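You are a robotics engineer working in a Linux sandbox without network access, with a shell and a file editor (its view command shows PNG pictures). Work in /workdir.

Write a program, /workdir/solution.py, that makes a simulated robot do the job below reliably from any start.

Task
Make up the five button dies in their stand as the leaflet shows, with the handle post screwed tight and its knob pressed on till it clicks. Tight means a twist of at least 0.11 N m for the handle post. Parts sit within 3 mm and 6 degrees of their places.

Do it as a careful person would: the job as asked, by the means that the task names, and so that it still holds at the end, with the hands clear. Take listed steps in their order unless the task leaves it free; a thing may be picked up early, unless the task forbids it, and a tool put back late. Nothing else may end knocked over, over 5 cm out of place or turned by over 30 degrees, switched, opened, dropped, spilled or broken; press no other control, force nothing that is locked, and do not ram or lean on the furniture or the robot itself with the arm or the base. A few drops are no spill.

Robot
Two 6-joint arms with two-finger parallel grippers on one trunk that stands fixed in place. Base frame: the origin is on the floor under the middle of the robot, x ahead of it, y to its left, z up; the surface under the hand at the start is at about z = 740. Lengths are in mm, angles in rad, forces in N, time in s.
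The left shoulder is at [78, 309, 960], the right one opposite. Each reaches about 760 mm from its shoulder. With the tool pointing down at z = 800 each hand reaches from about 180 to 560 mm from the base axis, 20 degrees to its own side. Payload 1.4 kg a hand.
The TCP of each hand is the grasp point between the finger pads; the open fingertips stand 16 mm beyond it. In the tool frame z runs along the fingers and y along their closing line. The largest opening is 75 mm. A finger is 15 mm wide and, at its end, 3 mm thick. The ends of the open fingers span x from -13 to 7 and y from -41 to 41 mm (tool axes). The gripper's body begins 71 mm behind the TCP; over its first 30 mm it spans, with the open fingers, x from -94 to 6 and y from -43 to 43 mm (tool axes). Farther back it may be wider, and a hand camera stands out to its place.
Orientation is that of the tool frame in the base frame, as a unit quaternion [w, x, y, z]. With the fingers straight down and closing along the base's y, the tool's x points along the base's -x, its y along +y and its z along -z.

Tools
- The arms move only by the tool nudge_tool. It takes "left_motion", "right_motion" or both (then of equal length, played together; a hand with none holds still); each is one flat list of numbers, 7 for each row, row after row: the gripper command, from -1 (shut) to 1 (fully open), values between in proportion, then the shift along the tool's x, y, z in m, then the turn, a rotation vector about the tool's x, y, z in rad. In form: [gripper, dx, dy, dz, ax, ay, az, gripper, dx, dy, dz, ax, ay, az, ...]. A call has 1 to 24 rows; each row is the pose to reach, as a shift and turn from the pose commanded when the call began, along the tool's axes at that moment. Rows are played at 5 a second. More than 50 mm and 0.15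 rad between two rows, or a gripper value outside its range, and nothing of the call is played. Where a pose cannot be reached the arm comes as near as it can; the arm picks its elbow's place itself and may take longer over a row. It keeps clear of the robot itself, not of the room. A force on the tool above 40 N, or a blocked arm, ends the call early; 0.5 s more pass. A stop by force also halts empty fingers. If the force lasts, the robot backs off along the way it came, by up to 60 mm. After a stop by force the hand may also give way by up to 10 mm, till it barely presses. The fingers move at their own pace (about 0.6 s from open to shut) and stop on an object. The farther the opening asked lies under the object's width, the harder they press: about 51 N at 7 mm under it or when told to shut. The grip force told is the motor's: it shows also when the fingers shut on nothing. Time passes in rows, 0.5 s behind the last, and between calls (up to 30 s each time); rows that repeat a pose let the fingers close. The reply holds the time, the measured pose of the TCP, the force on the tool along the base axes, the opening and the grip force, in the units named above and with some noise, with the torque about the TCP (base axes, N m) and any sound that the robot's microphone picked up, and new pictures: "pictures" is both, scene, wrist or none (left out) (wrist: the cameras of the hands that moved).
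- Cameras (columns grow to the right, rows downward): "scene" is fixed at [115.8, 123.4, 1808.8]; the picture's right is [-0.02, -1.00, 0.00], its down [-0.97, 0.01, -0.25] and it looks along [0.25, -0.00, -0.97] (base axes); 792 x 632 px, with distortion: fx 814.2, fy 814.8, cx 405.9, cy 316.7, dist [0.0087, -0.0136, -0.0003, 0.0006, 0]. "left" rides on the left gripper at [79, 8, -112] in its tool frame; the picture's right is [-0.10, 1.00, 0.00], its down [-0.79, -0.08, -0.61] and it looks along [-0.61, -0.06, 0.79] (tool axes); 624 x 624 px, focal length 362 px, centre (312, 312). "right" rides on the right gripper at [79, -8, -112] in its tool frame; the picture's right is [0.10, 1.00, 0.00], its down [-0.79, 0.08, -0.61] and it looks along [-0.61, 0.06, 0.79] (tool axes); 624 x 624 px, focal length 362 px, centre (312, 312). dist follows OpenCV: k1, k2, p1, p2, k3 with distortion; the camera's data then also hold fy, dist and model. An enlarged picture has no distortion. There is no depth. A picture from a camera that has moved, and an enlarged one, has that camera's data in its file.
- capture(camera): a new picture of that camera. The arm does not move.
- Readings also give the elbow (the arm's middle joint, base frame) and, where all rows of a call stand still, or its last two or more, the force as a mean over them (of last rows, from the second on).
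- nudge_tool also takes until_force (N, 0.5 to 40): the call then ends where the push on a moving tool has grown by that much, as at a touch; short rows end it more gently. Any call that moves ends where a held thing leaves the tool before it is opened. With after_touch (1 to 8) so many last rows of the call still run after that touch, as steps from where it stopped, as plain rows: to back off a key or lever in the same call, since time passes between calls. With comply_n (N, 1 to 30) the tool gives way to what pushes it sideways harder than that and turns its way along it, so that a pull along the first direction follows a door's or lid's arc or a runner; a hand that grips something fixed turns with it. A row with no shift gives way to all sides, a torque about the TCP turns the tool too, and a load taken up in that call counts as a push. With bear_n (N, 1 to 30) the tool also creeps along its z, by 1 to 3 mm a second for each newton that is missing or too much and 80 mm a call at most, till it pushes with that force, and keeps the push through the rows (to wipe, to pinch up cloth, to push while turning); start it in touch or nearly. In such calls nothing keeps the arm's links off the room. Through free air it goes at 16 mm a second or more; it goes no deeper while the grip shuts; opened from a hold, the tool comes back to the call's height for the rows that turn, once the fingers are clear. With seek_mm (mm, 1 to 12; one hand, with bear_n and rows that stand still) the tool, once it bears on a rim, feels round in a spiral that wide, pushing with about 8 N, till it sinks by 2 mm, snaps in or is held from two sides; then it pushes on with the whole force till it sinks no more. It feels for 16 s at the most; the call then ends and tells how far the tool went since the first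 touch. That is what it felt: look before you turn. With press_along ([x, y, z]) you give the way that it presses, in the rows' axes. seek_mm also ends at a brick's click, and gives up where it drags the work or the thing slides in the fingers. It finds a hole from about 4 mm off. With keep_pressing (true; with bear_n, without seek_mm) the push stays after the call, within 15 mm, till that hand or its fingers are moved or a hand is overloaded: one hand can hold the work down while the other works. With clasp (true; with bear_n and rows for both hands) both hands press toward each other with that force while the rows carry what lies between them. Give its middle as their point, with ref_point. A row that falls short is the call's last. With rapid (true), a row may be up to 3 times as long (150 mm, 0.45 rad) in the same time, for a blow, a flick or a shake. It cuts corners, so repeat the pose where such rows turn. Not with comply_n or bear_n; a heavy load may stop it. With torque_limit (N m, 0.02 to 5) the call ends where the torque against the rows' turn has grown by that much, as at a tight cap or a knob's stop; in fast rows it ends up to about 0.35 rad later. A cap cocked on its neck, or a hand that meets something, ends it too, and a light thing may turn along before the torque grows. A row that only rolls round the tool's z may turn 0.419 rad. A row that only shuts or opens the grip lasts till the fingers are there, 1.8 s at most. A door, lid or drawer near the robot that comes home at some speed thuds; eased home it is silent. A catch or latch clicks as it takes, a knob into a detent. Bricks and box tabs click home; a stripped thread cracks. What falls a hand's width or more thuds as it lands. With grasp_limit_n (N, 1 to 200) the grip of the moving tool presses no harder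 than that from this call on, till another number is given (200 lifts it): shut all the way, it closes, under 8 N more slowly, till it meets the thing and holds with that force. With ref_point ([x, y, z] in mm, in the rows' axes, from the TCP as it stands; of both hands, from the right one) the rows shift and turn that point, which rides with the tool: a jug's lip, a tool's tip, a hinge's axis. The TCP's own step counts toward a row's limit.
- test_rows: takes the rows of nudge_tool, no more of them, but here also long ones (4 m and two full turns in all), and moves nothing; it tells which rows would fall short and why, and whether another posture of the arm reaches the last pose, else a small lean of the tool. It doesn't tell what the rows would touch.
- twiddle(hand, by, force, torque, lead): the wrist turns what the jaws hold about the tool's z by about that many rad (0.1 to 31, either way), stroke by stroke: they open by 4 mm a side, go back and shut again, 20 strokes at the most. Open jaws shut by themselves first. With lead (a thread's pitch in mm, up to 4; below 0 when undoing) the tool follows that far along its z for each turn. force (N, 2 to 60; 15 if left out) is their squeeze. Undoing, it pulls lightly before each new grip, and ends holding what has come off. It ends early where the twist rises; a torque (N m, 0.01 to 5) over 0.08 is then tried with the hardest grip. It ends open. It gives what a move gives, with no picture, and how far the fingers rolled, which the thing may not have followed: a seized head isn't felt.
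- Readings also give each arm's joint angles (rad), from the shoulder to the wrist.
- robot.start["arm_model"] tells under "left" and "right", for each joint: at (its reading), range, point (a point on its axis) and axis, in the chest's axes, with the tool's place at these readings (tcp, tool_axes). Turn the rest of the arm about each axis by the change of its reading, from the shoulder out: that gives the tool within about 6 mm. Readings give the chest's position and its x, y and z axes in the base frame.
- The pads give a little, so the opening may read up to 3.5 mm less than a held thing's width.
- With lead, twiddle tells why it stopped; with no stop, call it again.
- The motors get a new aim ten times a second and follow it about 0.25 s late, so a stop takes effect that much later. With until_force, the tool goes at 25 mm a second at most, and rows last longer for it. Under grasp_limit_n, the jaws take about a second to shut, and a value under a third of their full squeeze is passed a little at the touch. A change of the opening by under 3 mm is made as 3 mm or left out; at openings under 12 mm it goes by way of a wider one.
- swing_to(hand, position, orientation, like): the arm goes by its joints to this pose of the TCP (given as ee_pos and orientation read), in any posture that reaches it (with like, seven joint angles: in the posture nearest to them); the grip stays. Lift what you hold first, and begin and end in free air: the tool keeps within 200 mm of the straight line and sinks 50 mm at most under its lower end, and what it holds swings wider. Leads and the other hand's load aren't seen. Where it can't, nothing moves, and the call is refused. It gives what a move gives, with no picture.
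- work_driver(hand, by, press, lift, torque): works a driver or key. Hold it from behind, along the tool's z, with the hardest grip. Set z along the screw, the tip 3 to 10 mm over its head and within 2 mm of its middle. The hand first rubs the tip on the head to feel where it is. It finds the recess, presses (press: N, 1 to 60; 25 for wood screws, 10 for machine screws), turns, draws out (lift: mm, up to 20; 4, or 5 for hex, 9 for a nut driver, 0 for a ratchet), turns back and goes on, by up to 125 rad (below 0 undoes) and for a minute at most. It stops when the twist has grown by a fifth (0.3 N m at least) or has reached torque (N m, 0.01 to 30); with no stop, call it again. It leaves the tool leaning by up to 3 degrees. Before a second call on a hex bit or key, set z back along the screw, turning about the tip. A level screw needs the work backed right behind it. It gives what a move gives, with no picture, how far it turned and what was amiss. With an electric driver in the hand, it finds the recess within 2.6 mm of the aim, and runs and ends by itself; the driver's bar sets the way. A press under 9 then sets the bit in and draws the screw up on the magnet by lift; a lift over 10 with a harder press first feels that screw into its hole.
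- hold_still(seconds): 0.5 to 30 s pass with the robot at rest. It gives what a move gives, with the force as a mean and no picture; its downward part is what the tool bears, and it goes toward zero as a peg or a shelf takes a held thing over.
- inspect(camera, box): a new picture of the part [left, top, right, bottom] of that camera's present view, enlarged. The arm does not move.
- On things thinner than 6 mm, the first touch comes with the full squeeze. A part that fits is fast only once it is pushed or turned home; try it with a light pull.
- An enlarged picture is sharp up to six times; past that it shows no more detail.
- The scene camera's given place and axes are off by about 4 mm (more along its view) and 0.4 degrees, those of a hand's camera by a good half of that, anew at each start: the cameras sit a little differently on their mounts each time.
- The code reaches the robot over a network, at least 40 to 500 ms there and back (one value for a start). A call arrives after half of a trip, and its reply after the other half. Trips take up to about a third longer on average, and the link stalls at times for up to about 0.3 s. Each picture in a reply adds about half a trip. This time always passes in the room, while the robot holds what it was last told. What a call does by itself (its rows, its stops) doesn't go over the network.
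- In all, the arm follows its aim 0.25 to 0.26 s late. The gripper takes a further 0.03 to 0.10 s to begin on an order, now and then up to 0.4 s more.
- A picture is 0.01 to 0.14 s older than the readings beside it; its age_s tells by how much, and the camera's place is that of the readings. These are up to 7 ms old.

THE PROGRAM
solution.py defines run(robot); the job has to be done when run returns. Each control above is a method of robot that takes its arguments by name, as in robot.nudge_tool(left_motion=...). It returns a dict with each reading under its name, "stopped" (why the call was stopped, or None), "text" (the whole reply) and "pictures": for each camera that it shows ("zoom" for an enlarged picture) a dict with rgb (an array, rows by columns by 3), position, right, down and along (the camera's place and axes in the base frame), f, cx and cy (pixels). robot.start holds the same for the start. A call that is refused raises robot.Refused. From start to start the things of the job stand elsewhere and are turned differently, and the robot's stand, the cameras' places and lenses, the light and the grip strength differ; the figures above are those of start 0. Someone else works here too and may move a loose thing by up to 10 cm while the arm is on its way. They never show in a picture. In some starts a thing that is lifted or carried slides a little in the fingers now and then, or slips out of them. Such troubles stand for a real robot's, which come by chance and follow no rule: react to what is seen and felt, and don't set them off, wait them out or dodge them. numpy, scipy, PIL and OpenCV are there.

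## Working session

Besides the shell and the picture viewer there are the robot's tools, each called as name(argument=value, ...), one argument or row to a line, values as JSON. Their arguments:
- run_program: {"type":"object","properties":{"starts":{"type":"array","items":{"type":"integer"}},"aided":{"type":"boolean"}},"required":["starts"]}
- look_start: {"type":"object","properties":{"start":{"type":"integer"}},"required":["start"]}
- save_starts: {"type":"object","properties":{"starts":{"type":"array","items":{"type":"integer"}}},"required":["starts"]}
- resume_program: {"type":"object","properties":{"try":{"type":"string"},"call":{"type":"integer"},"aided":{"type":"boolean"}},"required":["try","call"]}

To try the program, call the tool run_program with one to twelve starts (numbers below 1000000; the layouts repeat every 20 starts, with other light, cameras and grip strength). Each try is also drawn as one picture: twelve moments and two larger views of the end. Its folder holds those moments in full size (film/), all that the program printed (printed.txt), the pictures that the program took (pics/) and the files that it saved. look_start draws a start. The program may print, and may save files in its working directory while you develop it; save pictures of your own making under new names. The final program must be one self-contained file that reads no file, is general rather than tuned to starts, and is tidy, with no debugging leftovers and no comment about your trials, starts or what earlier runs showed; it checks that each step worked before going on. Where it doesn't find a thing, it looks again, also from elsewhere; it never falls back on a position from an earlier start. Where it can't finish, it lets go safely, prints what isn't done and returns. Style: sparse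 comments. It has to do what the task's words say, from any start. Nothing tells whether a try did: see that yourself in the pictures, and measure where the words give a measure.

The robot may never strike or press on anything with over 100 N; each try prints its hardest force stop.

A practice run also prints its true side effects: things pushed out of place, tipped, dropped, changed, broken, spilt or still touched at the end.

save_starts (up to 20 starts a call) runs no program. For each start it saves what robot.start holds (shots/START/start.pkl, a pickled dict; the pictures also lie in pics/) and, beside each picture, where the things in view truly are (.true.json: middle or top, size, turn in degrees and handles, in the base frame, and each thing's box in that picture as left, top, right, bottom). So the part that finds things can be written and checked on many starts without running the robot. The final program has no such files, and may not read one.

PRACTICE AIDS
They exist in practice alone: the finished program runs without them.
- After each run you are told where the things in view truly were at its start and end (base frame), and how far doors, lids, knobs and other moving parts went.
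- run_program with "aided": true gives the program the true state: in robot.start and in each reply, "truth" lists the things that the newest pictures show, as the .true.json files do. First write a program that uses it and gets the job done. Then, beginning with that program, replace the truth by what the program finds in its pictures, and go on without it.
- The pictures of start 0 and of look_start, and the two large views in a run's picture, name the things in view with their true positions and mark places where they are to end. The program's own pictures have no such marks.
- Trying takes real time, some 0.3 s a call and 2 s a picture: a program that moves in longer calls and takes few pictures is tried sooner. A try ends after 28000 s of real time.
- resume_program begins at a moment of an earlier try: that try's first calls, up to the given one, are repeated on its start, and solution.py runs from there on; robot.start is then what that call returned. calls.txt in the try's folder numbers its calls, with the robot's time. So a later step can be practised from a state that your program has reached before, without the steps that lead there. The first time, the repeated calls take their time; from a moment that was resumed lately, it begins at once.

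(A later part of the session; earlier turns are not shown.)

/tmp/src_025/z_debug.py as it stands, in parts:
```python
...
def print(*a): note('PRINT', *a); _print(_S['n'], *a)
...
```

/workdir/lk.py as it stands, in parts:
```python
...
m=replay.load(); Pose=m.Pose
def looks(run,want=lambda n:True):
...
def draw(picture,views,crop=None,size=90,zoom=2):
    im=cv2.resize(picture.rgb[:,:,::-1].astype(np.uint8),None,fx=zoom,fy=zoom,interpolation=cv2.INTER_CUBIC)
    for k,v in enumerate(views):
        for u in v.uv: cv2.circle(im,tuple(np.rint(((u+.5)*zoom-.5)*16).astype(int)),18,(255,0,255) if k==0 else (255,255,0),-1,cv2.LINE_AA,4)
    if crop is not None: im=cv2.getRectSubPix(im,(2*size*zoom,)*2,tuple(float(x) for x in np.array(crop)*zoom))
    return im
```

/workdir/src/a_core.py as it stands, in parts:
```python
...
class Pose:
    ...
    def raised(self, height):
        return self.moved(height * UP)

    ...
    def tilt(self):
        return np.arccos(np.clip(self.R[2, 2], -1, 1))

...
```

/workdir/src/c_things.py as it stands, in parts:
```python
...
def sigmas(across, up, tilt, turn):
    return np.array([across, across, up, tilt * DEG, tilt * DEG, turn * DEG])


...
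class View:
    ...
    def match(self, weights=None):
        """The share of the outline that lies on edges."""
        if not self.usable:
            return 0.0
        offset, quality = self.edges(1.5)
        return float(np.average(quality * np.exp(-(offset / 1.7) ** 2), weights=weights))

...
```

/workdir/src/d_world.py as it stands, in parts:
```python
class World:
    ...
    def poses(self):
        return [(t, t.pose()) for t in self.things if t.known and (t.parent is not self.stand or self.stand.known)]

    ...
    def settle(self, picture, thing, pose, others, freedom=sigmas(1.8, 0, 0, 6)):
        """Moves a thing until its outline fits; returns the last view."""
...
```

```bash
cd /workdir && awk '$1>=180 && $1<=235' runs/029_start25/notes.txt | cut -c1-260 | head -120; head -3 runs/029_start25/notes.txt | cut -c1-200; cat near.py
```

```text
 181 went right 26 lag [ 0.81 -1.09 -2.11] off [-1.    0.79 -0.26]
 182 look right post:78/0.5 +a1:55 +a3:67 +s0:83 +s4:88 p1:64/0.3 +p4:76 +knob:88 +tray:54 +s4:86 +s0:81 +p4:78 +knob:82 +a3:66 +a1:55 [-1.5  0.8  1.9] [-0.2  0.3  0.2]
 182 look hunt post:78/0.5
 182 hunt post 0.55 [ 415.72 -140.98  794.  ] [0. 0. 1.] False [0.54 0.54 0.54 0.54]
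 184 went right 19 lag [ 1.2  -0.81 -2.48] off [-0.67  0.29 -0.46]
 185 look right stand:85/0.1 tray:88/0.5 a1:69 a3:70/0.2 s0:82 s4:85 p4:75 knob:90/0.4 +s2:81 +p1:80 +post:72 [-2.2 -0.1  2.7] [ 0.1 -0.  -0.1]
 185 look hunt post:72
 185 hunt post 0.65 [ 417.51 -141.27  794.  ] [0. 0. 1.] False [0.74 0.74 0.74 0.74]
 188 went right 36 lag [ 1.03 -1.66 -3.68] off [-0.01  1.46 -0.23]
 189 look right tray:82/0.5 post:76 a1:60 s2:77 p1:73 p4:76 knob:95/0.2 [-1.4 -2.1  4.6] [-0.7  0.1 -0.2]
 189 look hunt post:78
 189 hunt post 0.70 [ 417.81 -140.48  794.  ] [0. 0. 1.] False [0.8 0.8 0.8 0.8]
 189 ===== post sim 550 real 432 cpu 89
 189 route post right 3.90 10.00 [275.  25. 740.] [11.93 11.72  3.92  4.03  3.92  4.26  4.79]
 191 went right 21 lag [ 0.33 -0.37 -2.52] off [ 0.13  1.05 -1.39]
 192 look right stand:69/0.3 tray:79/0.4 post:76 a3:70 s2:80 p1:75/0.5 p4:74 [-0.6 -0.4  2.1] [-0.1  0.1  0. ]
 193 at grasp off [ 1.2  -0.76 -0.07] lag [-0.8  -0.15 -2.56] 0.00
 194 gap 25.00 26.00
 195 look right stand:87/0.0 tray:66/0.2 post:75 a3:56/0.5 s2:88 p1:82 p4:78 [-0.1  0.  -0.3] [-0.2 -0.1 -0. ]
 195 in hand [ 0.13  0.09 14.99] [-0.18 -0.   -0.98]
 198 went right 25 lag [ 2.33 -0.11 -0.4 ] off [-2.11  0.17 -2.57]
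 199 look right stand:63/0.0 tray:65/0.2 post:81 a3:57 [-0.  -2.1 -1.9] [-0.5 -0.5 -0.1]
 199 in hand [ 0.16  0.09 14.96] [-0.18 -0.   -0.98]
 202 lower 0.20 [-1.5 -0.9  2.2] [ 1.5   0.01 -4.48]
 203 set down [ 0.85 -0.04  0.81] 0.08 [-0.2 -0.8  0.5]
 205 route post left 1.10 0.00 None [ 1.11 11.78]
 208 went right 37 lag [-0.4  -0.96 -1.74] off [ 0.35  1.63 -0.24]
 211 went left 33 lag [-1.71 -0.31 -3.53] off [1.72 0.27 1.07]
 212 look left stand:77/0.4 tray:74/0.4 post:82 a3:61 s0:84 s2:86 s4:80 knob:63 [-0.4 -0.3  0.5] [-0.3 -0.1 -0.1]
 213 at grasp off [-0.14 -1.38 -0.02] lag [-1.75  1.09 -3.8 ] 0.00
 214 gap 24.20 26.00
 215 look left stand:82/0.2 post:84 s0:89/0.5 s4:77 [ 0.5  0.3 -0.4] [-0.1 -0.1 -0. ]
 215 in hand [ 1.26  0.01 14.56] [-0.01 -0.   -1.  ]
 217 went left 21 lag [ 3.36  7.91 -3.83] off [-3.61 -8.02  1.05]
 218 lost stand
 218 look left post:27 a1:49/0.2 a3:62 s2:93/0.3 p1:84 +stand:84 [-1.7 -2.2  0.7] [-0.4  0.3 -0.2]
 218 in hand [ 1.24 -0.28 14.46] [-0.01 -0.01 -1.  ]
 220 went left 7 lag [ 7.01 10.77 -5.28] off [ -6.91 -10.49   2.38]
 221 look left stand:84 post:28 a1:54/0.3 a3:62 s2:94/0.4 p1:82 [-0.2 -0.6  0.3] [ 0.  0. -0.]
 221 in hand [ 1.33 -0.34 14.42] [-0.01 -0.01 -1.  ]
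 223 look left stand:83 post:27 a1:59/0.3 a3:61 s2:94/0.3 p1:84 [-0.5 -0.6  1.3] [-0.2 -0.1  0. ]
 223 above seen [ -7.89 -11.64  27.99] 2.72
 225 went left 10 lag [ 7.74 11.42 -5.32] off [ -7.62 -11.09   2.26]
 226 look left stand:83 post:29 a1:53/0.3 a3:61 s2:92/0.3 p1:84 [-0.2  0.2 -0.8] [ 0.2  0.1 -0. ]
 226 in hand [ 1.47 -0.37 14.35] [-0.01 -0.01 -1.  ]
 228 look left stand:84 post:28 a1:52/0.3 a3:68 s2:90/0.3 p1:84 [-0.2 -1.   1.1] [-0.3  0.  -0. ]
 228 above seen [ -8.7  -11.13  28.08] 2.99
 230 went left 9 lag [ 7.52 11.08 -5.1 ] off [ -7.38 -10.74   2.1 ]
 231 look left stand:83 post:29 a1:58/0.3 a3:64 s2:93/0.3 p1:83 [-0.4 -0.2 -0.7] [0.1 0.  0.1]
 231 in hand [ 1.56 -0.39 14.33] [-0.02 -0.01 -1.  ]
 233 look left stand:84 post:30 a1:57/0.3 a3:64 s2:93/0.3 p1:83 [-0.3 -0.9  1.1] [-0.3  0.1 -0. ]
 233 above seen [ -8.49 -11.05  28.19] 3.19
 235 went left 9 lag [ 6.99 10.58 -5.28] off [ -6.9  -10.33   2.4 ]
   0 look scene tray:91
   0 look scene stand:73
   0 look fingers fingers:95 [2.  1.7 0.9] [ 0.   0.  -0.1]
"""montage of the overlays nearest to given calls: near.py out cols width run:n ..."""
import sys,glob,mont
fs=[];labs=[]
for a in sys.argv[4:]:
    r,n=a.split(':'); tag='hunt' if n.endswith('h') else '[lr]*'; n=int(n.rstrip('h'))
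    f=min(glob.glob('/workdir/runs/%s/o*_%s.jpg'%(r.replace('_','_start'),tag)),key=lambda f:abs(int(f.split('/o')[-1][:4])-n)); fs.append(f); labs.append(r+' '+f.split('/')[-1][:-4])
mont.mont(fs,'/workdir/v/'+sys.argv[1],int(sys.argv[2]),int(sys.argv[3]),labs)
```

```bash
cd /workdir && python3 near.py a.jpg 2 624 029_25:215 029_25:218 029_25:223 029_25:231 && awk '$1>=235 && $1<=300' runs/029_start25/notes.txt | cut -c1-220 | head -70
```

```text
 235 went left 9 lag [ 6.99 10.58 -5.28] off [ -6.9  -10.33   2.4 ]
 236 look left stand:80 post:29 a1:52/0.3 a3:63 s2:94/0.3 p1:83 [-0.6 -1.  -1.3] [0.1 0.1 0.1]
 236 in hand [ 1.65 -0.4  14.31] [-0.02 -0.01 -1.  ]
 238 look left stand:81 post:29 a1:55/0.3 a3:69 s2:91/0.3 p1:83 [-0.3 -0.7  1.1] [-0.2 -0.1 -0. ]
 238 above seen [ -8.01 -10.95  27.91] 3.05
 240 went left 10 lag [ 3.33 11.93 -4.84] off [ -2.48 -10.4    1.51]
 241 look left stand:72 tray:65/0.2 post:28 a3:56 s2:77 [-0.5 -2.5 -0.9] [-0.1  0.2  0.1]
 241 in hand [ 1.72 -0.43 14.32] [-0.02 -0.01 -1.  ]
 243 look left stand:71 tray:66/0.3 post:27 a3:54 s2:82 [-0.4 -0.8  1.1] [-0.3  0.   0.1]
 243 above seen [ -1.8  -13.11  27.61] 3.37
 245 went left 10 lag [-14.86 -17.38  -4.24] off [15.6  18.97  1.72]
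 246 look left stand:69 post:32 s2:65 [-0.1 -0.3 -0.9] [0.4 0.1 0.3]
 246 in hand [ 1.77 -0.44 14.34] [-0.02 -0.01 -1.  ]
 248 went left 7 lag [-2.98 -8.54 -2.6 ] off [3.37 9.4  0.14]
 249 look left stand:74 post:30 s2:77 [0.7 1.7 0.1] [ 0.4 -0.1  0.2]
 249 in hand [ 1.79 -0.44 14.35] [-0.02 -0.01 -1.  ]
 251 went left 7 lag [ -2.25 -11.14  -2.72] off [ 2.37 11.39  0.34]
 252 look left stand:76 post:30 s2:79 [-0.2  0.2  0. ] [-0.   0.1  0. ]
 252 in hand [ 1.81 -0.44 14.36] [-0.02 -0.01 -1.  ]
 254 went left 6 lag [ -2.23 -11.15  -3.01] off [ 2.35 11.34  0.62]
 255 look left stand:77 post:31 s2:80 [ 0.1  0.1 -0.1] [ 0.1 -0.1  0. ]
 255 in hand [ 1.83 -0.43 14.38] [-0.02 -0.01 -1.  ]
 255 PRINT the post did not get over its place
 257 went left 15 lag [ -2.14  -3.63 -13.6 ] off [ 2.69  4.62 10.97]
 258 look left stand:75/0.4 tray:94/0.2 post:26 a0:54/0.3 a2:70 p0:80 [-0.7 -1.9  2.3] [-0.1  0.  -0.4]
 258 in hand [ 1.88 -0.42 14.37] [-0.03 -0.01 -1.  ]
 259    text nudge_tool stopped in row 23 (left hand): the force on the tool changed by as much as was asked; the commanded pose now lies on the row's line, as far along as the tool got
 260    text nudge_tool stopped in row 21 (left hand): the force on the tool changed by as much as was asked; the commanded pose now lies on the row's line, as far along as the tool got
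 261 lower 0.10 [ 0.7 -0.1  3.6] [ 0.3  0.1 -2.9]
 262 set down [-5.32  3.01 44.72] 0.72 [2.4 0.3 2.1]
 264 route post left 1.10 0.00 None [1.12  inf]
 266 went left 8 lag [-5.03  0.32 -0.35] off [ 5.04 -0.06 -2.46]
 267 lost post
 267 look left stand:81/0.5 tray:93/0.2 a0:67 a2:70 p0:79 +post:78 [-0.6 -0.8  0.6] [-0.  -0.1 -0.1]
 269 went left 7 lag [-0.66  1.14 -2.35] off [ 0.78 -0.8  -0.41]
 270 look left stand:81/0.6 tray:92/0.2 post:82 a0:68 a2:68 s3:93/0.1 p0:79 [ 0.3 -0.5  0.2] [-0.1 -0.  -0.2]
 271 at grasp off [-0.12  0.55 -0.67] lag [-0.7   1.46 -1.9 ] 0.00
 272 gap 24.20 26.00
 273 look left stand:83/0.3 post:83 a2:66/0.5 p0:76 [ 0.2 -1.  -0.8] [ 0.  -0.1 -0. ]
 273 in hand [ 1.05 -0.05 14.18] [-0. -0. -1.]
 275 went left 20 lag [-0.28  0.22 -0.84] off [ 0.34  0.92 -1.88]
 276 look left stand:79 post:77 a3:57 s0:95/0.1 s4:92/0.4 [-1.3 -0.5 -0.5] [-0.   0.   0.2]
 276 in hand [ 1.05 -0.03 14.13] [-0. -0. -1.]
 278 look left stand:82 post:81 a3:51/0.2 s4:92/0.1 [-0.2 -0.1  0.2] [-0. -0.  0.]
 278 above seen [ 0.1  -0.02  2.21] 0.14
 279 pushed [ 0.06 -0.85 -6.77] [-1.4  0.6  0.4]
 282 look left stand:86 post:84 s2:96/0.1 [-4.   3.9 -0.3] [ 0.1 -0.2  0. ]
 282 stroke 3.60 1.38 -2.22 False [-0.02 -0.08  4.39] 0.37 [0.17 0.44 0.03]
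 286 look left stand:85 post:81 [-3.3  1.7  1.9] [-0.2 -0.   0.2]
 288 look left stand:84 post:79 [0.5 1.  0.2] [-0.  -0.1  0.2]
 289 gap 24.50 26.00
 290 look left stand:85 post:78 [-0.6 -0.6  0.1] [-0.1  0.1 -0.1]
 290 in hand [-0.05 -0.13 13.21] [-0.    0.01 -1.  ]
 293 look left stand:86 post:83 [-1.8  2.   0.1] [ 0.1 -0.2  0.1]
 293 stroke 7.20 1.38 -2.22 False [-0.05  0.01  3.86] 0.38 [-0.06  0.15  0.03]
 297 look left stand:85 post:76 [-1.4  0.8  1.1] [-0.2  0.   0.1]
 298 gap 24.60 26.00
 299 look left stand:84 post:75 [0.1 0.1 0.1] [ 0.  -0.1  0. ]
 299 in hand [-1.57 -0.03 13.43] [ 0.  0. -1.]
```

View /workdir/v/a.jpg

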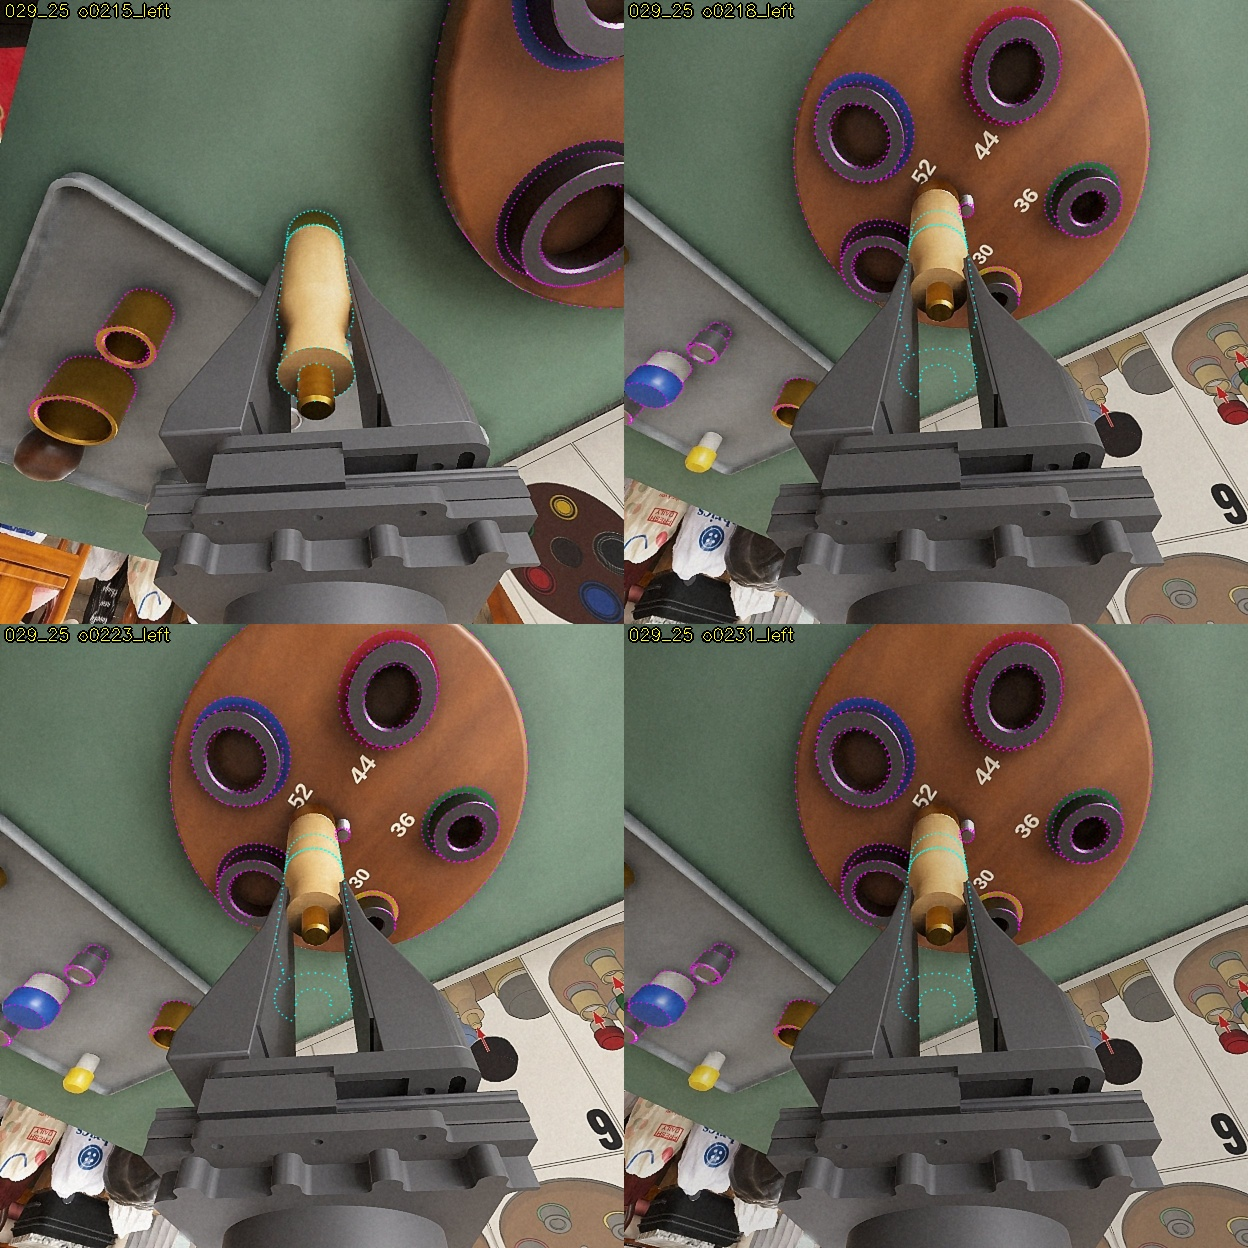

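```bash
cd /workdir && cat lk.py && cat src/z_debug.py && grep -n "POST" src/b_shapes.py && cat src/e_arm.py
```

```text
"""offline looks: for n,job,arm,picture in looks(run)"""
import replay,pickle,numpy as np,cv2
from PIL import Image
m=replay.load(); Pose=m.Pose
def looks(run,want=lambda n:True):
    d='/workdir/runs/'+run; F=replay.Fake(d,0,0)
    try: L=pickle.load(open(d+'/looks.pkl','rb'))
    except FileNotFoundError: L=[l[2] for l in pickle.load(open(d+'/log.pkl','rb')) if l[0]=='state']
    for o in L:
        if not want(o['n']): continue
        class R: start=F.start
        job=m.Job(R); arm=[a for a in job.arms if a.side==o['side']][0]; z=np.zeros(6)
        for i,(p,Rm,known,on) in o['poses'].items():
            t=job.world.things[i]; P=Pose(p,Rm)
            t.put(job.stand.pose().inv()@P,z,job.stand) if on else t.put(P,z); t.known=known
        arm.reading=Pose(*o['tool']); arm.gap=o['gap']; arm.tone=o['tone']; arm.camera.put(arm.reading.inv()@Pose(*o['camera']),z,arm); job.world.belief.P*=1e-3
        data=dict(F.calls[o['n']][4]['pictures'][o['side']],rgb=np.array(Image.open(F.files[o['n']]).convert('RGB')))
        yield o['n'],job,arm,arm.picture(data)
def draw(picture,views,crop=None,size=90,zoom=2):
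    im=cv2.resize(picture.rgb[:,:,::-1].astype(np.uint8),None,fx=zoom,fy=zoom,interpolation=cv2.INTER_CUBIC)
    for k,v in enumerate(views):
        for u in v.uv: cv2.circle(im,tuple(np.rint(((u+.5)*zoom-.5)*16).astype(int)),18,(255,0,255) if k==0 else (255,255,0),-1,cv2.LINE_AA,4)
    if crop is not None: im=cv2.getRectSubPix(im,(2*size*zoom,)*2,tuple(float(x) for x in np.array(crop)*zoom))
    return im
import pickle as _pk, time as _tm, traceback as _tb, io as _io, os as _os, sys as _sys
np.set_printoptions(suppress=True, linewidth=220, precision=2)
_S = dict(n=0, log=[], out=None, t0=_tm.time(), t=0.0, truth={})
def note(*a):
    s = '%4d ' % _S['n'] + ' '.join('%.2f' % x if isinstance(x, float) else str(x) for x in a)
    if _S['out'] is None: _S['out'] = open('notes.txt', 'w')
    _S['out'].write(s + '\n'); _S['out'].flush()
_print = print
def print(*a): note('PRINT', *a); _print(_S['n'], *a)
def _short(t): return t.kind[0] + str(list(DIES).index(t.colour)) if getattr(t, 'colour', '') else t.name
def show(tag, picture, views, d=None, found=()):
    note('look', tag, ' '.join('%s%s:%.0f' % ('+' if v.thing in found else '', _short(v.thing), 100 * v.match()) + ('/%.1f' % v.share if v.share < .6 else '') for v in views), *(() if d is None else (d[:3].round(1), (d[3:] / DEG).round(1))))
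    im = cv2.resize(picture.rgb[:, :, ::-1].astype(np.uint8), None, fx=2, fy=2, interpolation=cv2.INTER_CUBIC)
    for v in views:
        for u in v.uv: cv2.circle(im, tuple(np.rint((u * 2 + .5) * 16).astype(int)), 20, (255, 0, 255) if v.thing.behind_fingers else (255, 255, 0), -1, cv2.LINE_AA, 4)
    cv2.imwrite('o%04d_%s.jpg' % (_S['n'], tag), im, [cv2.IMWRITE_JPEG_QUALITY, 85])
    job = _S.get('job')
    if job and tag in ('left', 'right'):
        arm = job.arms[tag == 'right']
        _S['log'].append(('state', _S['n'], dict(n=_S['n'], side=tag, camera=(picture.pose.p, picture.pose.R), tool=(arm.tool().p, arm.tool().R), gap=arm.gap, tone=arm.tone,
            poses={i: (t.pose().p, t.pose().R, t.known, t.parent is job.stand) for i, t in enumerate(job.world.things) if t.placed})))
    _S['log'].append(('look', _S['n'], tag, (picture.pose.p, picture.pose.R), [(v.thing.name, v.pose.p, v.pose.R, v.match(), v.share) for v in views]))
class _P(_pk.Pickler):
    def persistent_id(self, o):
        if isinstance(o, _Robot): return 'robot'
        if isinstance(o, type) and globals().get(o.__name__) is o and o.__module__ == Job.__module__: return o.__name__
class _U(_pk.Unpickler):
    def persistent_load(self, k): return _S['robot'] if k == 'robot' else globals()[k]
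def checkpoint(job, tag):
    note('=====', tag, 'sim %.0f real %.0f cpu %.0f' % (_S['t'], _tm.time() - _S['t0'], _tm.process_time()))
    job.world.last = None; job.__dict__.pop('survey', 0)
    for a in job.arms: a.seen = None
    with open('cp%04d.pkl' % _S['n'], 'wb') as f: _P(f).dump(job)
    _dump()
def _dump(): _pk.dump(_S['log'], open('log.pkl', 'wb'))
class _Robot:
    def __init__(self, r): self.r, self.start, self.Refused = r, r.start, r.Refused
    def __getattr__(self, k):
        f = getattr(self.r, k)
        def call(**a):
            try: r = f(**a)
            except self.Refused as e: note('REFUSED', k, e); raise
            finally: _S['n'] += 1
            _S['t'] = r.get('time_s', _S['t'])
            c = {x: y for x, y in r.items() if x != 'pictures'}; c['pictures'] = {x: {u: w for u, w in y.items() if u != 'rgb'} for x, y in (r.get('pictures') or {}).items()}
            _S['log'].append(('call', _S['n'], k, a, c))
            extra = [l for l in r['text'].splitlines() if not l.startswith(('left_', 'right_', 'time_s', 'chest', 'left joints', 'right joints'))]
            if extra and k != 'capture': note('   text', k, ' | '.join(extra)[:400])
            return r
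        return call
def go_on(job, part):
    job.done.append(part)
    if any(t.colour == part.colour for t in _S.setdefault('bad', [])): return
    try: job.fit(part)
    except Unfinished as e:
        print('FAILED', part.name, e); _S['bad'].append(part); job.robot.capture(camera='scene')
        if any(a.held for a in job.arms) or len(_S['bad']) > int(CONFIG['on']): raise
_run, _look = run, Job.look
def _looking(job, arm): _S['job'] = job; return _look(job, arm)
Job.look = _looking
def run(robot):
    _S['robot'] = r = _Robot(robot)
    _pk.dump(dict(robot.start), open('start.pkl', 'wb'))
    try:
        if 'cp' in CONFIG:
            job = _U(open('/workdir/runs/' + CONFIG['cp'], 'rb')).load(); _S['n'] = int(CONFIG['cp'][-8:-4])
            w = job.world; w.__dict__.setdefault('empty', [])
            for t, f in zip(w.things, [make_stand(Belief()), make_leaflet(Belief()), make_tray(Belief()), make_tray(Belief())] + make_parts(Belief())):
                for k, v in f.__dict__.items():
                    if k in ('shapes', 'shape', 'width', 'middle', 'radius', 'swatches', 'slack', 'seat', 'depth', 'hold', 'turns', 'marks', 'waist', 'tipping') or not hasattr(t, k): setattr(t, k, v)
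            globals()['Job'].__new__ = staticmethod(lambda c, *a: job); Job.__init__ = lambda *a: None
        if 'exp' in CONFIG: exec(open('/workdir/' + CONFIG['exp']).read(), globals()); experiment(Job(r))
        else: _run(r)
    except Exception:
        note(_tb.format_exc()); _print(_tb.format_exc()[-600:])
    note('END sim %.0f real %.0f cpu %.0f rss %d' % (_S['t'], _tm.time() - _S['t0'], _tm.process_time(), __import__('resource').getrusage(0).ru_maxrss / 1024)); _dump()
134:POST = Solid([(0, 0, 0), (12.8, 0, 1), (12.8, 15, 0), (13, 15.01, 1), (13, 62, 0), (9.5, 76, 0), (11.1, 88, 1),


def tool_axes(yaw, pitch):
    """Fingers down, leaning by `pitch` toward the heading `yaw`."""
    return rot(yaw * UP) @ rot([0, -pitch, 0]) @ np.diag([-1.0, 1, -1])


def heading(R):
    return np.arctan2(-R[..., 0, 1], R[..., 1, 1])


def finger_points(gap, points=FINGER):
    return [(points + (0, gap / 2, 0)) * (1, side, 1) for side in (1, -1)]


class Arm(Body):
    """One arm. Its pose is the hand's true one: the reading plus an error that depends on the joints."""
    JOINTS = [0, 1, 3, 4, 5, 6]
    DRIFT = sigmas(1.3, 1.3, 0.35, 0.35)
    PLAY = np.array([3.0, 1.5, 1.5, 1.5, 3.0, 3.0]) * 1e-3
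    LAG = np.array([0, 0, -2.5])

    def __init__(self, robot, belief, side):
        self.robot, self.belief, self.side, self.parent = robot, belief, side, None
        start, model = robot.start, robot.start["arm_model"][side]
        chest = Pose(start["chest position"], np.transpose(start["chest axes"]))
        self.at, self.limits, points, axes = (np.array(model[k])[self.JOINTS] for k in ("at", "range", "point", "axis"))
        self.points, self.axes = chest(points), unit(axes @ chest.R.T)
        self.rest = chest @ Pose(model["tcp"], Rotation.from_matrix(np.transpose(model["tool_axes"])).as_matrix())
        self.block = belief.grow(54)
        belief.fade(self.block, 0, np.r_[np.full(6, 0.025), sigmas(4, 5, 1.3, 1.3),
                                         np.tile(sigmas(3, 3, 0.7, 0.7), 6), self.DRIFT])
        self.q, self.held, self.opening, self.sounds, self.seen = self.at, None, 75.0, [], None
        self.take(start)
        self.command, self.in_step = self.reading, True
        self.tone = np.array([-0.15, -0.16, 5.05])
        self.camera = Body(belief)
        self.camera.put(self.reading.inv() @ Picture(start["pictures"][side]).pose, np.zeros(6), self)
        self.fingers = Thing(belief, "fingers", [Wire(path) for path in finger_points(self.gap)], 50)
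        self.fingers.put(Pose(), sigmas(2, 2.3, 0.2, 0.2), self)
        self.fingers.behind_fingers = False

    def take(self, reply):
        """Takes in the readings; the farther the joints went, the less is known of their error."""
        w, x, y, z = reply[self.side + "_orientation"]
        self.reading = Pose(reply[self.side + "_ee_pos"], Rotation.from_quat([x, y, z, w]).as_matrix())
        self.gap, self.stopped = reply[self.side + "_finger_gap"], reply["stopped"]
        self.force, self.torque = np.array(reply[self.side + "_wrist_force"]), np.array(reply[self.side + "_torque"])
        q = np.array(reply[self.side + "_joint angles"])[self.JOINTS]
        change, self.q = np.abs(q - self.q), q
        self.basis = self.error_basis(q[None])[0]
        keep, drift = np.exp(-norm(change) / 0.7), self.block[-6:]
        self.belief.fade(drift, keep, self.DRIFT * np.sqrt(1.02 - keep ** 2))
        play = self.basis[:, :6] * np.minimum(self.PLAY, change / 2)
        self.belief.P[np.ix_(drift, drift)] += play @ play.T
        return reply

    def chain(self, q):
        """Tool positions, tool axes, Jacobians and joint origins for rows of joint angles."""
        R, t, origins, axes = np.eye(3)[None], np.zeros((len(q), 3)), [], []
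        for angle, point, axis in zip((q - self.at).T, self.points, self.axes):
            origins.append(R @ point + t)
            R = R @ Rotation.from_rotvec(np.outer(angle, axis)).as_matrix()
            axes.append(R @ axis)
            t = origins[-1] - R @ point
        p = R @ self.rest.p + t
        return p, R @ self.rest.R, np.stack([np.c_[np.cross(a, p - o), a] for a, o in zip(axes, origins)], -1), origins

    def error_basis(self, q):
        same = np.tile(np.eye(6), (len(q), 1, 1))
        linear = [same * d[:, None, None] for d in (q - self.at).T]
        return np.concatenate([self.chain(q)[2], same] + linear + [same], 2)

    def pose(self):
        return self.reading.moved(self.basis @ self.belief.x[self.block])

    def motion(self, point):
        M = np.zeros((6, len(self.belief.x)))
        M[:, self.block] = carry(point - self.pose().p) @ self.basis
        return M

    def tool(self):
        return self.fingers.pose()

    def azimuth(self, p):
        return np.arctan2(p[..., 1] - self.points[0, 1], p[..., 0] - self.points[0, 0])

    def radius(self, p):
        return norm(p[..., :2] - self.points[0, :2])

    def solve(self, goals):
        """Joint angles for true tool poses, and how much room (rad) they leave; below 0 is out of reach."""
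        hands = [goal @ self.fingers.local().inv() for goal in goals]
        p, R = np.array([h.p for h in hands]), np.array([h.R for h in hands])
        q = np.tile([0, 0.5, 1.7, 0.9, np.pi / 2, 0], (len(p), 1))
        q[:, 0] = self.azimuth(p) * self.axes[0, 2]
        q[:, 5] = wrap(heading(R) - self.azimuth(p)) * np.sign(self.axes[5, 2])
        for _ in range(14):
            at, axes, J, origins = self.chain(q)
            error = self.error_basis(q) @ self.belief.x[self.block]
            turn = Rotation.from_rotvec(-error[:, 3:]) * Rotation.from_matrix(R @ axes.transpose(0, 2, 1))
            miss = np.c_[p - error[:, :3] - at, 200 * turn.as_rotvec()]
            J[:, 3:] *= 200
            step = (J.transpose(0, 2, 1) @ np.linalg.solve(J @ J.transpose(0, 2, 1) + 30 * np.eye(6), miss[..., None]))[..., 0]
            q += step / np.maximum(1, np.abs(step).max(1) / 0.4)[:, None]
        upper, fore = unit(origins[2] - origins[1]), unit(origins[3] - origins[2])
        bend = np.arcsin(np.clip((np.cross(upper, fore) * unit(J[:, 3:, 2])).sum(1), -1, 1))
        bend = np.where((upper * fore).sum(1) > 0, np.abs(bend), 1.5)
        room = np.minimum(np.minimum(q - self.limits[:, 0], self.limits[:, 1] - q).min(1), (bend - 0.35) / 2)
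        return q, np.where(norm(miss) < 1, room, -1)

    def reading_for(self, goal, q=None):
        """What the arm would read with the tool truly at `goal`, near the joint angles q."""
        basis = self.basis if q is None else self.error_basis(q[None])[0]
        return (goal @ self.fingers.local().inv()).moved(-basis @ self.belief.x[self.block])

    def nudge(self, commands, **options):
        grip, back = float(np.clip(self.opening / 37.5 - 1, -1, 1)), self.command.inv()
        rows = [[grip, *step.p / 1000, *rotvec(step.R)] for step in (back @ pose for pose in commands)]
        reply = self.take(self.robot.nudge_tool(**{self.side + "_motion": np.ravel(rows).tolist()}, **options))
        short = re.search(r"out of reach.*?row (\d+)", reply["text"])
        self.command = commands[int(short[1]) - 1 if short else -1]
        self.sounds += str(reply.get("heard") or "").replace(",", " ").split()
        if self.stopped or options.keys() & {"bear_n", "comply_n"}:
            self.command, self.in_step = self.reading, False
        elif short and int(short[1]) < len(commands) and norm(self.command.minus(commands[-1])) > 0:
            self.stopped = "out of reach"
        return reply

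    def play(self, commands, **options):
        """Runs through commanded poses, one to a row; False if the robot stopped short."""
        for i in range(0, len(commands), 24):
            self.nudge(commands[i:i + 24], **options)
            if self.stopped:
                return False
        return True

    def line(self, start, end, step, turn=0.12):
        d = end.minus(start)
        count = int(max(norm(d[:3]) / step, norm(d[3:]) / turn)) + 1
        return [start.moved(d * (i + 1) / count) for i in range(count)]

    def ease(self, *goals, step=1.5, **options):
        """Goes on slowly through true poses, keeping the lag that the joints have taken up."""
        lag = self.command.minus(self.reading)
        targets = [self.command] + [self.reading_for(goal).moved(lag) for goal in goals]
        step = max(step, sum(norm(a.p - b.p) for a, b in zip(targets, targets[1:])) / (24 - len(goals)))
        return self.play(sum((self.line(a, b, step, 0.03) for a, b in zip(targets, targets[1:])), []), **options)

    def shift(self, d, step=8.0, **options):
        return self.play(self.line(self.command, self.command.moved(np.asarray(d, float)), step), **options)

    def grip(self, opening):
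        self.opening = opening
        self.play([self.command] * 3)

    def slant(self, point):
        """The way from which places are approached, so that the shoulder's play is always taken up alike."""
        return UP + polar(0.25, self.azimuth(point) + np.pi / 2)

    def picture(self, data=None):
        picture = Picture(data or self.nudge([self.command], pictures="wrist")["pictures"][self.side])
        self.tone = picture.balance(self.tone)
        picture.pose = self.camera.pose()
        tool = self.tool()
        for finger in finger_points(self.gap, np.r_[FINGER, FINGER_ROOT]):
            cv2.fillConvexPoly(picture.blocked, cv2.convexHull(np.int32(picture.project(tool(finger)))), 1)
        body = grid([9, -90], [-75, 75], [-58, -125])
        cv2.fillConvexPoly(picture.blocked, cv2.convexHull(np.int32(picture.project(tool(body)))), 2)
        picture.blocked = cv2.dilate(picture.blocked, np.ones((7, 7), np.uint8))
        picture.mask_platform()
        self.seen = picture
        return picture

    def mask(self, picture):
        """Marks what this arm hides in the fixed camera's picture."""
        joints = np.concatenate(self.chain(self.q[None])[3])
        for a, b in zip(joints, joints[1:]):
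            ends = [tuple(int(x) for x in picture.project(point)) for point in (a, b)]
            cv2.line(picture.blocked, *ends, 2, int(100 * picture.scale(b)))
        hand = np.r_[self.tool()(self.cloud(self.gap)[0]), joints[-1:]]
        cv2.fillConvexPoly(picture.blocked, cv2.convexHull(np.int32(picture.project(hand))), 2)

    def cloud(self, gap):
        """Points on the hand in the tool frame, and the least room that each needs."""
        outline = np.r_[FINGER_ROOT[1:2], FINGER, FINGER_ROOT[2:]]
        fingers = [Wire(path).lines(None, 8)[0] for path in finger_points(gap, outline)]
        backs = [Wire(path).lines(None, 10)[0] for path in finger_points(gap, np.array([(-15, 5, 4), (-70, 25, -62)]))]
        half = max(45, gap / 2 + 25)
        body = grid(np.linspace(-94, 9, 8), np.linspace(-half, half, 8), [-69])
        camera = self.camera.local()(grid([-20, 0, 20], [-20, 0, 20], [-30, 6]))
        upper = [grid([-94, 9], [-45, 0, 45], [-100]), ring(85, -165, 10) - (44, 0, 0)]
        points = np.concatenate(fingers + backs + [body, camera] + upper)
        return points, np.clip((14 - points[:, 2]) / 12, 0, 4)
```

```bash
cd /workdir && cat src/f_plan.py
```

```text
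class Step(NamedTuple):
    """One carry: to the seat, or to a spot, where a fallen part is let go at a lean of the hand."""
    arm: Arm
    grasp: Pose
    spot: Pose = None
    lean: float = None
    yaws: np.ndarray = YAWS


class Planner:
    """Chooses how the hand stands at each place and how it gets there."""
    PITCHES = np.array([-20, -10, 0, 10, 20, 30]) * DEG
    LEANS = np.array([-40, -35, -25, -10, 5, 20, 32, 40, 45, 50]) * DEG

    def __init__(self, world, shoulder):
        self.world, self.shoulder, self.shunned = world, shoulder, []

    def from_robot(self, points):
        """Distance of each point from the robot's platform and shoulders."""
        x, y, z = np.moveaxis(points, -1, 0)
        return np.minimum(outside(x - PLATFORM[0] - 3, z - PLATFORM[2]),
                          np.hypot(x - self.shoulder[0], np.abs(y) - self.shoulder[1]) - 62)

    def clearance(self, points, ignore=()):
        """Distance of each point from the robot, the table and all that stands on it."""
        flat = points.reshape(-1, 3)
        room = np.minimum(flat[:, 2] - self.world.floor(flat) - 2, self.from_robot(flat))
        for thing in self.world.things:
            if thing.placed and thing not in ignore:
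                near = norm(flat - thing.pose()(thing.middle)) < 1.4 * thing.radius + 30
                room[near] = np.minimum(room[near], thing.distance(flat[near]))
        return room.reshape(points.shape[:-1])

    @staticmethod
    def grasp(part, pitch, past=6.0):
        """The tool's pose in the part's frame; at a steep pitch the fingers reach `past` its waist."""
        if abs(pitch) < 33 * DEG:
            return Pose(part.hold * UP, tool_axes(0, pitch)) @ Pose(-FINGERTIP)
        return Pose(part.waist * UP, tool_axes(0, pitch)) @ Pose(past * UP - FINGERTIP)

    def costs(self, arm, part, place, grasp, yaws=YAWS, rise=60, width=None):
        """How good each heading is for holding the part at this place; infinite where it won't do."""
        tools = [place @ Pose(R=rot(yaw * UP)) @ grasp for yaw in yaws]
        level = np.array([tool.R[2, 2] < -0.6 and abs(tool.R[2, 1]) < 0.22 for tool in tools])
        if not level.any() or arm.radius(place.p) > 720:
            return np.full(len(yaws), np.inf)
        q, room = arm.solve(tools + [tool.raised(rise) for tool in tools])
        room = room.reshape(2, -1).min(0) * level
        costs = np.where(room > 0.04, 0.25 / np.maximum(room, 0.04) + 0.4 * q[:len(yaws), 5] ** 2, np.inf)
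        width = width or part.width
        cloud, need = arm.cloud(min(width + 12, 75))
        shut = np.concatenate([points[2:6] for gap in (width, width + 6) for points in finger_points(gap)])
        cloud, need = np.r_[cloud, shut], np.r_[need, np.zeros(len(shut))]
        for i in np.flatnonzero(np.isfinite(costs)):
            eye = tools[i](arm.camera.local().p)
            rim = place(part.depth * UP) + unit((eye - place.p) * (1, 1, 0)) * (part.shape.radius + 6)
            points = np.r_[tools[i](cloud), rim + np.outer(np.linspace(0.05, 0.8, 12), eye - rim)]
            free = self.clearance(points, [part])
            spare = free[:len(cloud)] - need
            costs[i] += 6 * np.exp(-spare[cloud[:, 2] < 8].min() / 4) + 3 * max(0.5 - spare.min(), 0)
            costs[i] += (free[len(cloud):].min() < 0) * (1 + (self.from_robot(points[len(cloud):]).min() < 0))
            costs[i] += sum(2.5 * (norm(d[:2]) < 40 and norm(d[3:]) < 0.3)
                            for d in (pose.minus(tools[i]) for who, pose in self.shunned if who is arm))
            if spare.min() < -2:
                costs[i] = np.inf
        return costs

    def stroke(self, arm, part, place, grasp):
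        """The headings between which the hand can turn the part clockwise in one go."""
        yaws = arm.azimuth(place.p) + span(1.8, 0.15)
        free = self.costs(arm, part, place, grasp, yaws, 8) < 6
        longest = max(np.split(np.arange(len(yaws)), np.flatnonzero(np.diff(free)) + 1), key=lambda run: free[run].sum())
        return yaws[longest[-1] if free.any() else 0], yaws[longest[0]]

    def pitch_costs(self, arm, part, place, turning=False):
        if arm.radius(place.p) > 640:
            return np.full(len(self.PITCHES), np.inf)
        grasps = [self.grasp(part, pitch) for pitch in self.PITCHES]
        best = np.array([self.costs(arm, part, place, grasp).min() for grasp in grasps])
        if turning:
            turns = np.array([np.subtract(*self.stroke(arm, part, place, grasp)) for grasp in grasps])
            return best + np.abs(self.PITCHES) / 0.1 + np.where(turns > 0.5, 12 / np.maximum(turns, 0.5) - 3.3, np.inf)
        return best + ((self.PITCHES - 0.12) / 0.3) ** 2

    def viewpoint(self, arm, point, distance, turn):
        """A pose from which the hand's camera sees the point, or None."""
        options = grid(span(1.6, 0.4), span(0.6, 0.15), [0, 30, 60])
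        options = options[np.argsort(np.abs(options - (turn, 0, 0)) @ (1, 2, 0.01))]
        goals = [Pose(point, tool_axes(arm.azimuth(point) + yaw, pitch)) @ Pose(-(distance + more) * UP)
                 for yaw, pitch, more in options]
        cloud = arm.cloud(75)[0]
        for goal, room in zip(goals, arm.solve([goal.raised(15) for goal in goals])[1]):
            sight = np.linspace(goal(arm.camera.local().p), point - (min(point[0] - 175, 50), 0, 0), 12)
            if room > 0.12 and self.clearance(goal(cloud)).min() > 20 and outside(*(sight - PLATFORM).T[::2]).min() > 0:
                return goal

    def stand_off(self, arm, pose, target):
        """How far the hand must stay out for its camera to see the target past the platform."""
        eye, edge = pose(arm.camera.local().p), PLATFORM[0] + 6
        share = max(eye[2] - PLATFORM[2], 0) / max(eye[2] - target[2], 1)
        passing = eye[0] + share * (max(target[0], edge) - eye[0])
        return np.array([np.clip((edge - passing) / (1 - share), 0, 55), 0, 0])

    def free_spots(self, part, arms):
        """Yields level places among the trays with room for the fingers, the handiest for these arms first."""
        world = self.world
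        corners = [t.pose()(t.shapes[0].path) for t in world.trays if t.placed] + [world.stand.pose()(ring(130, 0))]
        hull = cv2.convexHull(np.float32(np.concatenate(corners)[:, :2]))
        spots = grid(np.arange(*world.AREA[0], 15), np.arange(*world.AREA[1], 15), [0])
        spots = spots[[cv2.pointPolygonTest(hull, tuple(p), True) > 35 for p in spots[:, :2]]]
        spots[:, 2] = world.floor(spots)
        room = np.min([t.distance(spots + 5 * UP) + (8 if t in world.trays else 0)
                       for t in world.things if t.placed and t is not part], 0) - part.shape.radius
        worth = sum((arm.radius(spots) - 330) ** 2 for arm in arms) / 1e4 + np.where(room > 17, 0, np.inf)
        worth += np.maximum(30 - room, 0) / 8 + np.maximum(270 - spots[:, 0], 0) / 25
        while np.isfinite(worth.min()):
            yield Pose(spots[worth.argmin()])
            worth[norm(spots - spots[worth.argmin()]) < 40] = np.inf

    def route(self, arms, part, seat):
        """The next step of a part that stands, or None; it is handed over by way of a spot where that is better."""
        picks = [self.pitch_costs(arm, part, part.pose()) for arm in arms]
        seats = [self.pitch_costs(arm, part, seat, part.kind == "post") for arm in arms]
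        options = [((pick + put).min(), arm, (pick + put).argmin(), None) for arm, pick, put in zip(arms, picks, seats)]
        if min(option[0] for option in options) > 5 and not part.entered:
            giver, taker = np.argmin([c.min() for c in picks]), np.argmin([c.min() for c in seats])
            for spot in islice(self.free_spots(part, (arms[giver], arms[taker])), 5):
                first = picks[giver] + self.pitch_costs(arms[giver], part, spot)
                second = self.pitch_costs(arms[taker], part, spot) + seats[taker]
                options.append((0.3 * first.min() + second.min() + 2.5, arms[giver], first.argmin(), spot))
        cost, arm, pitch, spot = min(options, key=lambda option: option[0])
        note("route", part.name, arm.side, round(cost, 1), self.PITCHES[pitch] / DEG, spot and spot.p, np.array([o[0] for o in options]))  # dbg
        if np.isfinite(cost):
            return Step(arm, self.grasp(part, self.PITCHES[pitch]), spot)

    def turnings(self, arms, part, past):
        """Yields the ways to take a fallen part and let it go standing or lying, with their costs so far."""
        grasps = [self.grasp(part, pitch, past) for pitch in np.arange(-180, 180, 5) * DEG]
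        if part.shape.height < 50:
            grasps += [Pose(part.middle, rot([s * np.pi / 2, 0, 0])) @ Pose((past - 1) * UP - FINGERTIP) for s in (1, -1)]
        for arm, grasp in product(arms, grasps):
            cost = self.costs(arm, part, part.pose(), grasp, width=part.breadth(grasp)).min() + abs(grasp.R[2, 1])
            for lean in self.LEANS if np.isfinite(cost) else ():
                rest = part.resting(tool_axes(0, lean) @ grasp.R.T)
                if rest.tilt() <= part.tipping:
                    yield cost + 2 * (rest.tilt() / part.tipping) ** 2, Step(arm, grasp, None, lean), rest
                elif -8 * DEG < rest.tilt() - np.pi / 2 < 16 * DEG:
                    yield cost + 12 + ((rest.tilt() - np.pi / 2) / 0.15) ** 2, Step(arm, grasp, None, lean), rest

    def righting(self, arms, part):
        """The step that stands a fallen part up or lays it so that the next one can; or None."""
        spots = {arm: list(islice(self.free_spots(part, [arm]), 10)) for arm in arms}
        turnings = list(self.turnings(arms, part, 6.0)) or list(self.turnings(arms, part, 1.5))
        least, best = np.inf, None
        for cost, step, rest in sorted(turnings, key=lambda turning: turning[0])[:60]:
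            lying = part.resting(Pose().facing(rest.R[:, 2] * (1, 1, 0)).R)
            upturns = [lying @ self.grasp(part, 50 * DEG), lying @ Pose(R=rot(np.pi * UP)) @ self.grasp(part, -45 * DEG)]
            for spot in spots[step.arm]:
                if cost + 1.5 > least:
                    break
                total = cost + self.costs(step.arm, part, spot, rest @ step.grasp, width=part.breadth(step.grasp))
                if rest.tilt() > 1 and total.min() < least:
                    total += np.min([self.costs(step.arm, part, spot, g) for g in upturns] + [np.full(len(YAWS), 25)], 0)
                if total.min() < least:
                    least, best = total.min(), step._replace(spot=spot, yaws=YAWS[total < total.min() + 1.5])
        if best: note("righting", part.name, best.arm.side, round(least, 1), "pitch", np.arctan2(best.grasp.R[0, 2], -best.grasp.R[2, 2]) / DEG, "width", part.breadth(best.grasp), "lean", best.lean / DEG, best.spot.p, best.yaws / DEG)  # dbg
        return best

    @staticmethod
    def within_reach(arm, tools):
        """Commands for a row of tool poses, leaning outward where the wrist would be at its end."""
        leans = np.zeros(len(tools))
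        for _ in range(8):
            leaning = [tool.moved(np.r_[0, 0, 0, polar(lean, arm.azimuth(tool.p) - np.pi / 2)])
                       for tool, lean in zip(tools, leans)]
            joints, room = arm.solve(leaning)
            if room.min() > 0.04:
                break
            leans += 0.06 * (room <= 0.04)
            leans = np.maximum(leans, maximum_filter1d(leans, 3) - 0.06)
        return [arm.reading_for(tool, q) for tool, q in zip(leaning, joints)]

    def path(self, arm, goal, last=14.0):
        """Commands that rise, cross no higher than needed and come down to `last` mm short of the goal."""
        start, near = arm.tool(), goal.moved(last * arm.slant(goal.p))
        (q,), (room,) = arm.solve([near])
        if room < 0:
            raise Mishap("a pose is out of reach")
        count = int(max(norm(near.p - start.p) / 16, np.abs(q - arm.q).max() / 0.07)) + 2
        t = np.linspace(0, 1, count)[:, None]
        joints = arm.q + t * (q - arm.q)
        errors = arm.error_basis(joints) @ arm.belief.x[arm.block]
        tools = [Pose(p, R).moved(e) @ arm.fingers.local() for p, R, e in zip(*arm.chain(joints)[:2], errors)]
        ends = (1 - t) * start.minus(tools[0]) + t * near.minus(tools[-1])
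        tools = [tool.moved(d) for tool, d in zip(tools, ends)]
        cloud = arm.cloud(max(arm.gap, arm.opening))[0]
        if arm.held:
            body = [ring(arm.held.shape.radius, z, 10) for z in np.linspace(0, arm.held.shape.height, 4)]
            cloud = np.r_[cloud, (start.inv() @ arm.held.pose())(np.concatenate(body))]
        heights, ignore = np.array([tool.p[2] for tool in tools]), [t for t in self.world.parts if t.parent is arm]
        points = np.array([tool(cloud) for tool in tools])
        crossing = norm((near.p - start.p)[:2]) > 25
        shifts = np.outer(np.maximum(TABLE + 58 - points[..., 2].min(1), 0) * crossing, UP)
        margin = 14 if crossing or norm(near.minus(start)[3:]) > 0.2 else 1
        todo = np.arange(count)
        while len(todo) and shifts.max() < 220:
            todo = todo[self.clearance(points[todo] + shifts[todo, None], ignore).min(1) < margin]
            beside = self.from_robot(points[todo] + shifts[todo, None] + margin * UP).min(1) < margin
            outward = polar(4, arm.azimuth(points[todo, 0]) / 2)
            shifts[todo] += np.where(beside[:, None], outward, 7 * UP)
        need = maximum_filter1d(heights + shifts[:, 2], 5)
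        shifts[:, 2] = np.minimum(np.maximum.accumulate(need), np.maximum.accumulate(need[::-1])[::-1]) - heights
        way = self.within_reach(arm, [tool.moved(shift) for tool, shift in zip(tools, shifts)])
        way[0] = way[0].raised(4 * crossing)
        rows = arm.line(arm.command, way[0], 12) + way[:1]
        for pose in way[1:] + way[-1:]:
            rows += arm.line(rows[-1], pose, 30)
        rows += arm.line(rows[-1], arm.reading_for(near, q).moved(arm.LAG), 12)
        return rows, arm.reading_for(goal, q).moved(arm.LAG)
```

```bash
cd /workdir && cat > x8.py <<'E'
import lk,numpy as np,cv2,sys
from lk import m
ims=[]
for n,job,arm,pic in lk.looks('029_start25',lambda n:n in (218,223,241,258)):
    w=job.world; post=w.parts[0]; post.behind_fingers=False
    pose=post.pose()
    tries=[w.settle(pic,post,pose.raised(-d),w.poses(),m.sigmas(0.15,1.2,0.4,0.4)) for d in np.arange(0,68,2.5)]
    print(n,[round(100*t.match()) for t in tries])
    b=max(tries,key=lambda v:v.match()); print(b.pose.p-pose.p,b.pose.p, b.pose.tilt()*57.3)
    tries=[w.settle(pic,post,pose.raised(-d),w.poses(),m.sigmas(1,1.2,2,2)) for d in np.arange(0,68,2.5)]
    print(n,[round(100*t.match()) for t in tries])
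    b=max(tries,key=lambda v:v.match()); print(b.pose.p-pose.p,b.pose.p, b.pose.tilt()*57.3)
    ims.append(lk.draw(pic,[b],(315,260),110,2))
cv2.imwrite('v/a.jpg',np.hstack(ims))
E
python3 x8.py
```

```text
218 [28, 26, 26, 28, 27, 27, 26, 27, 34, 34, 35, 35, 33, 20, 26, 59, 64, 63, 57, 32, 29, 31, 28, 28, 14, 17, 13, 13]
[ -0.84  -1.51 -42.31] [333.23 156.6  764.57] 2.622509459031171
218 [31, 29, 29, 29, 30, 34, 38, 37, 37, 35, 37, 37, 36, 30, 53, 78, 81, 80, 79, 38, 29, 31, 24, 24, 17, 18, 16, 15]
[ -1.8   -2.25 -42.1 ] [332.27 155.86 764.77] 3.38730243759989
223 [28, 27, 26, 28, 27, 27, 27, 28, 34, 35, 35, 35, 29, 20, 21, 61, 61, 57, 53, 23, 27, 29, 25, 17, 16, 16, 16, 13]
[ -0.58  -1.62 -41.86] [333.2  156.48 764.15] 2.8525786374091933
223 [30, 30, 29, 29, 30, 34, 38, 36, 36, 38, 36, 37, 35, 35, 51, 77, 80, 80, 77, 24, 28, 24, 23, 20, 21, 17, 21, 16]
[ -1.42  -2.59 -42.11] [332.36 155.51 763.89] 3.6671828452667583
241 [30, 30, 29, 28, 27, 31, 27, 35, 35, 37, 38, 38, 28, 24, 45, 73, 72, 65, 47, 20, 23, 21, 22, 20, 14, 14, 12, 12]
[ -0.62  -2.7  -39.73] [338.6  154.79 766.01] 3.673894676862
241 [32, 33, 31, 31, 29, 39, 36, 36, 36, 37, 38, 39, 35, 51, 54, 79, 78, 78, 79, 21, 22, 19, 24, 21, 16, 14, 15, 17]
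[ -0.32  -3.49 -42.04] [338.9 154.  763.7] 3.987323363412793
258 [28, 27, 26, 26, 23, 25, 24, 22, 21, 25, 22, 27, 26, 25, 30, 43, 46, 45, 36, 35, 30, 27, 22, 20, 30, 30, 30, 30]
[ -1.05   0.08 -43.99] [396.13 315.32 740.22] 2.7927812326901718
258 [27, 28, 30, 29, 27, 28, 27, 25, 26, 28, 27, 29, 29, 33, 39, 49, 50, 49, 35, 37, 34, 32, 24, 37, 34, 33, 33, 34]
[ -3.58  -0.51 -42.03] [393.6  314.73 742.17] 3.575927001634085
```

View /workdir/v/a.jpg

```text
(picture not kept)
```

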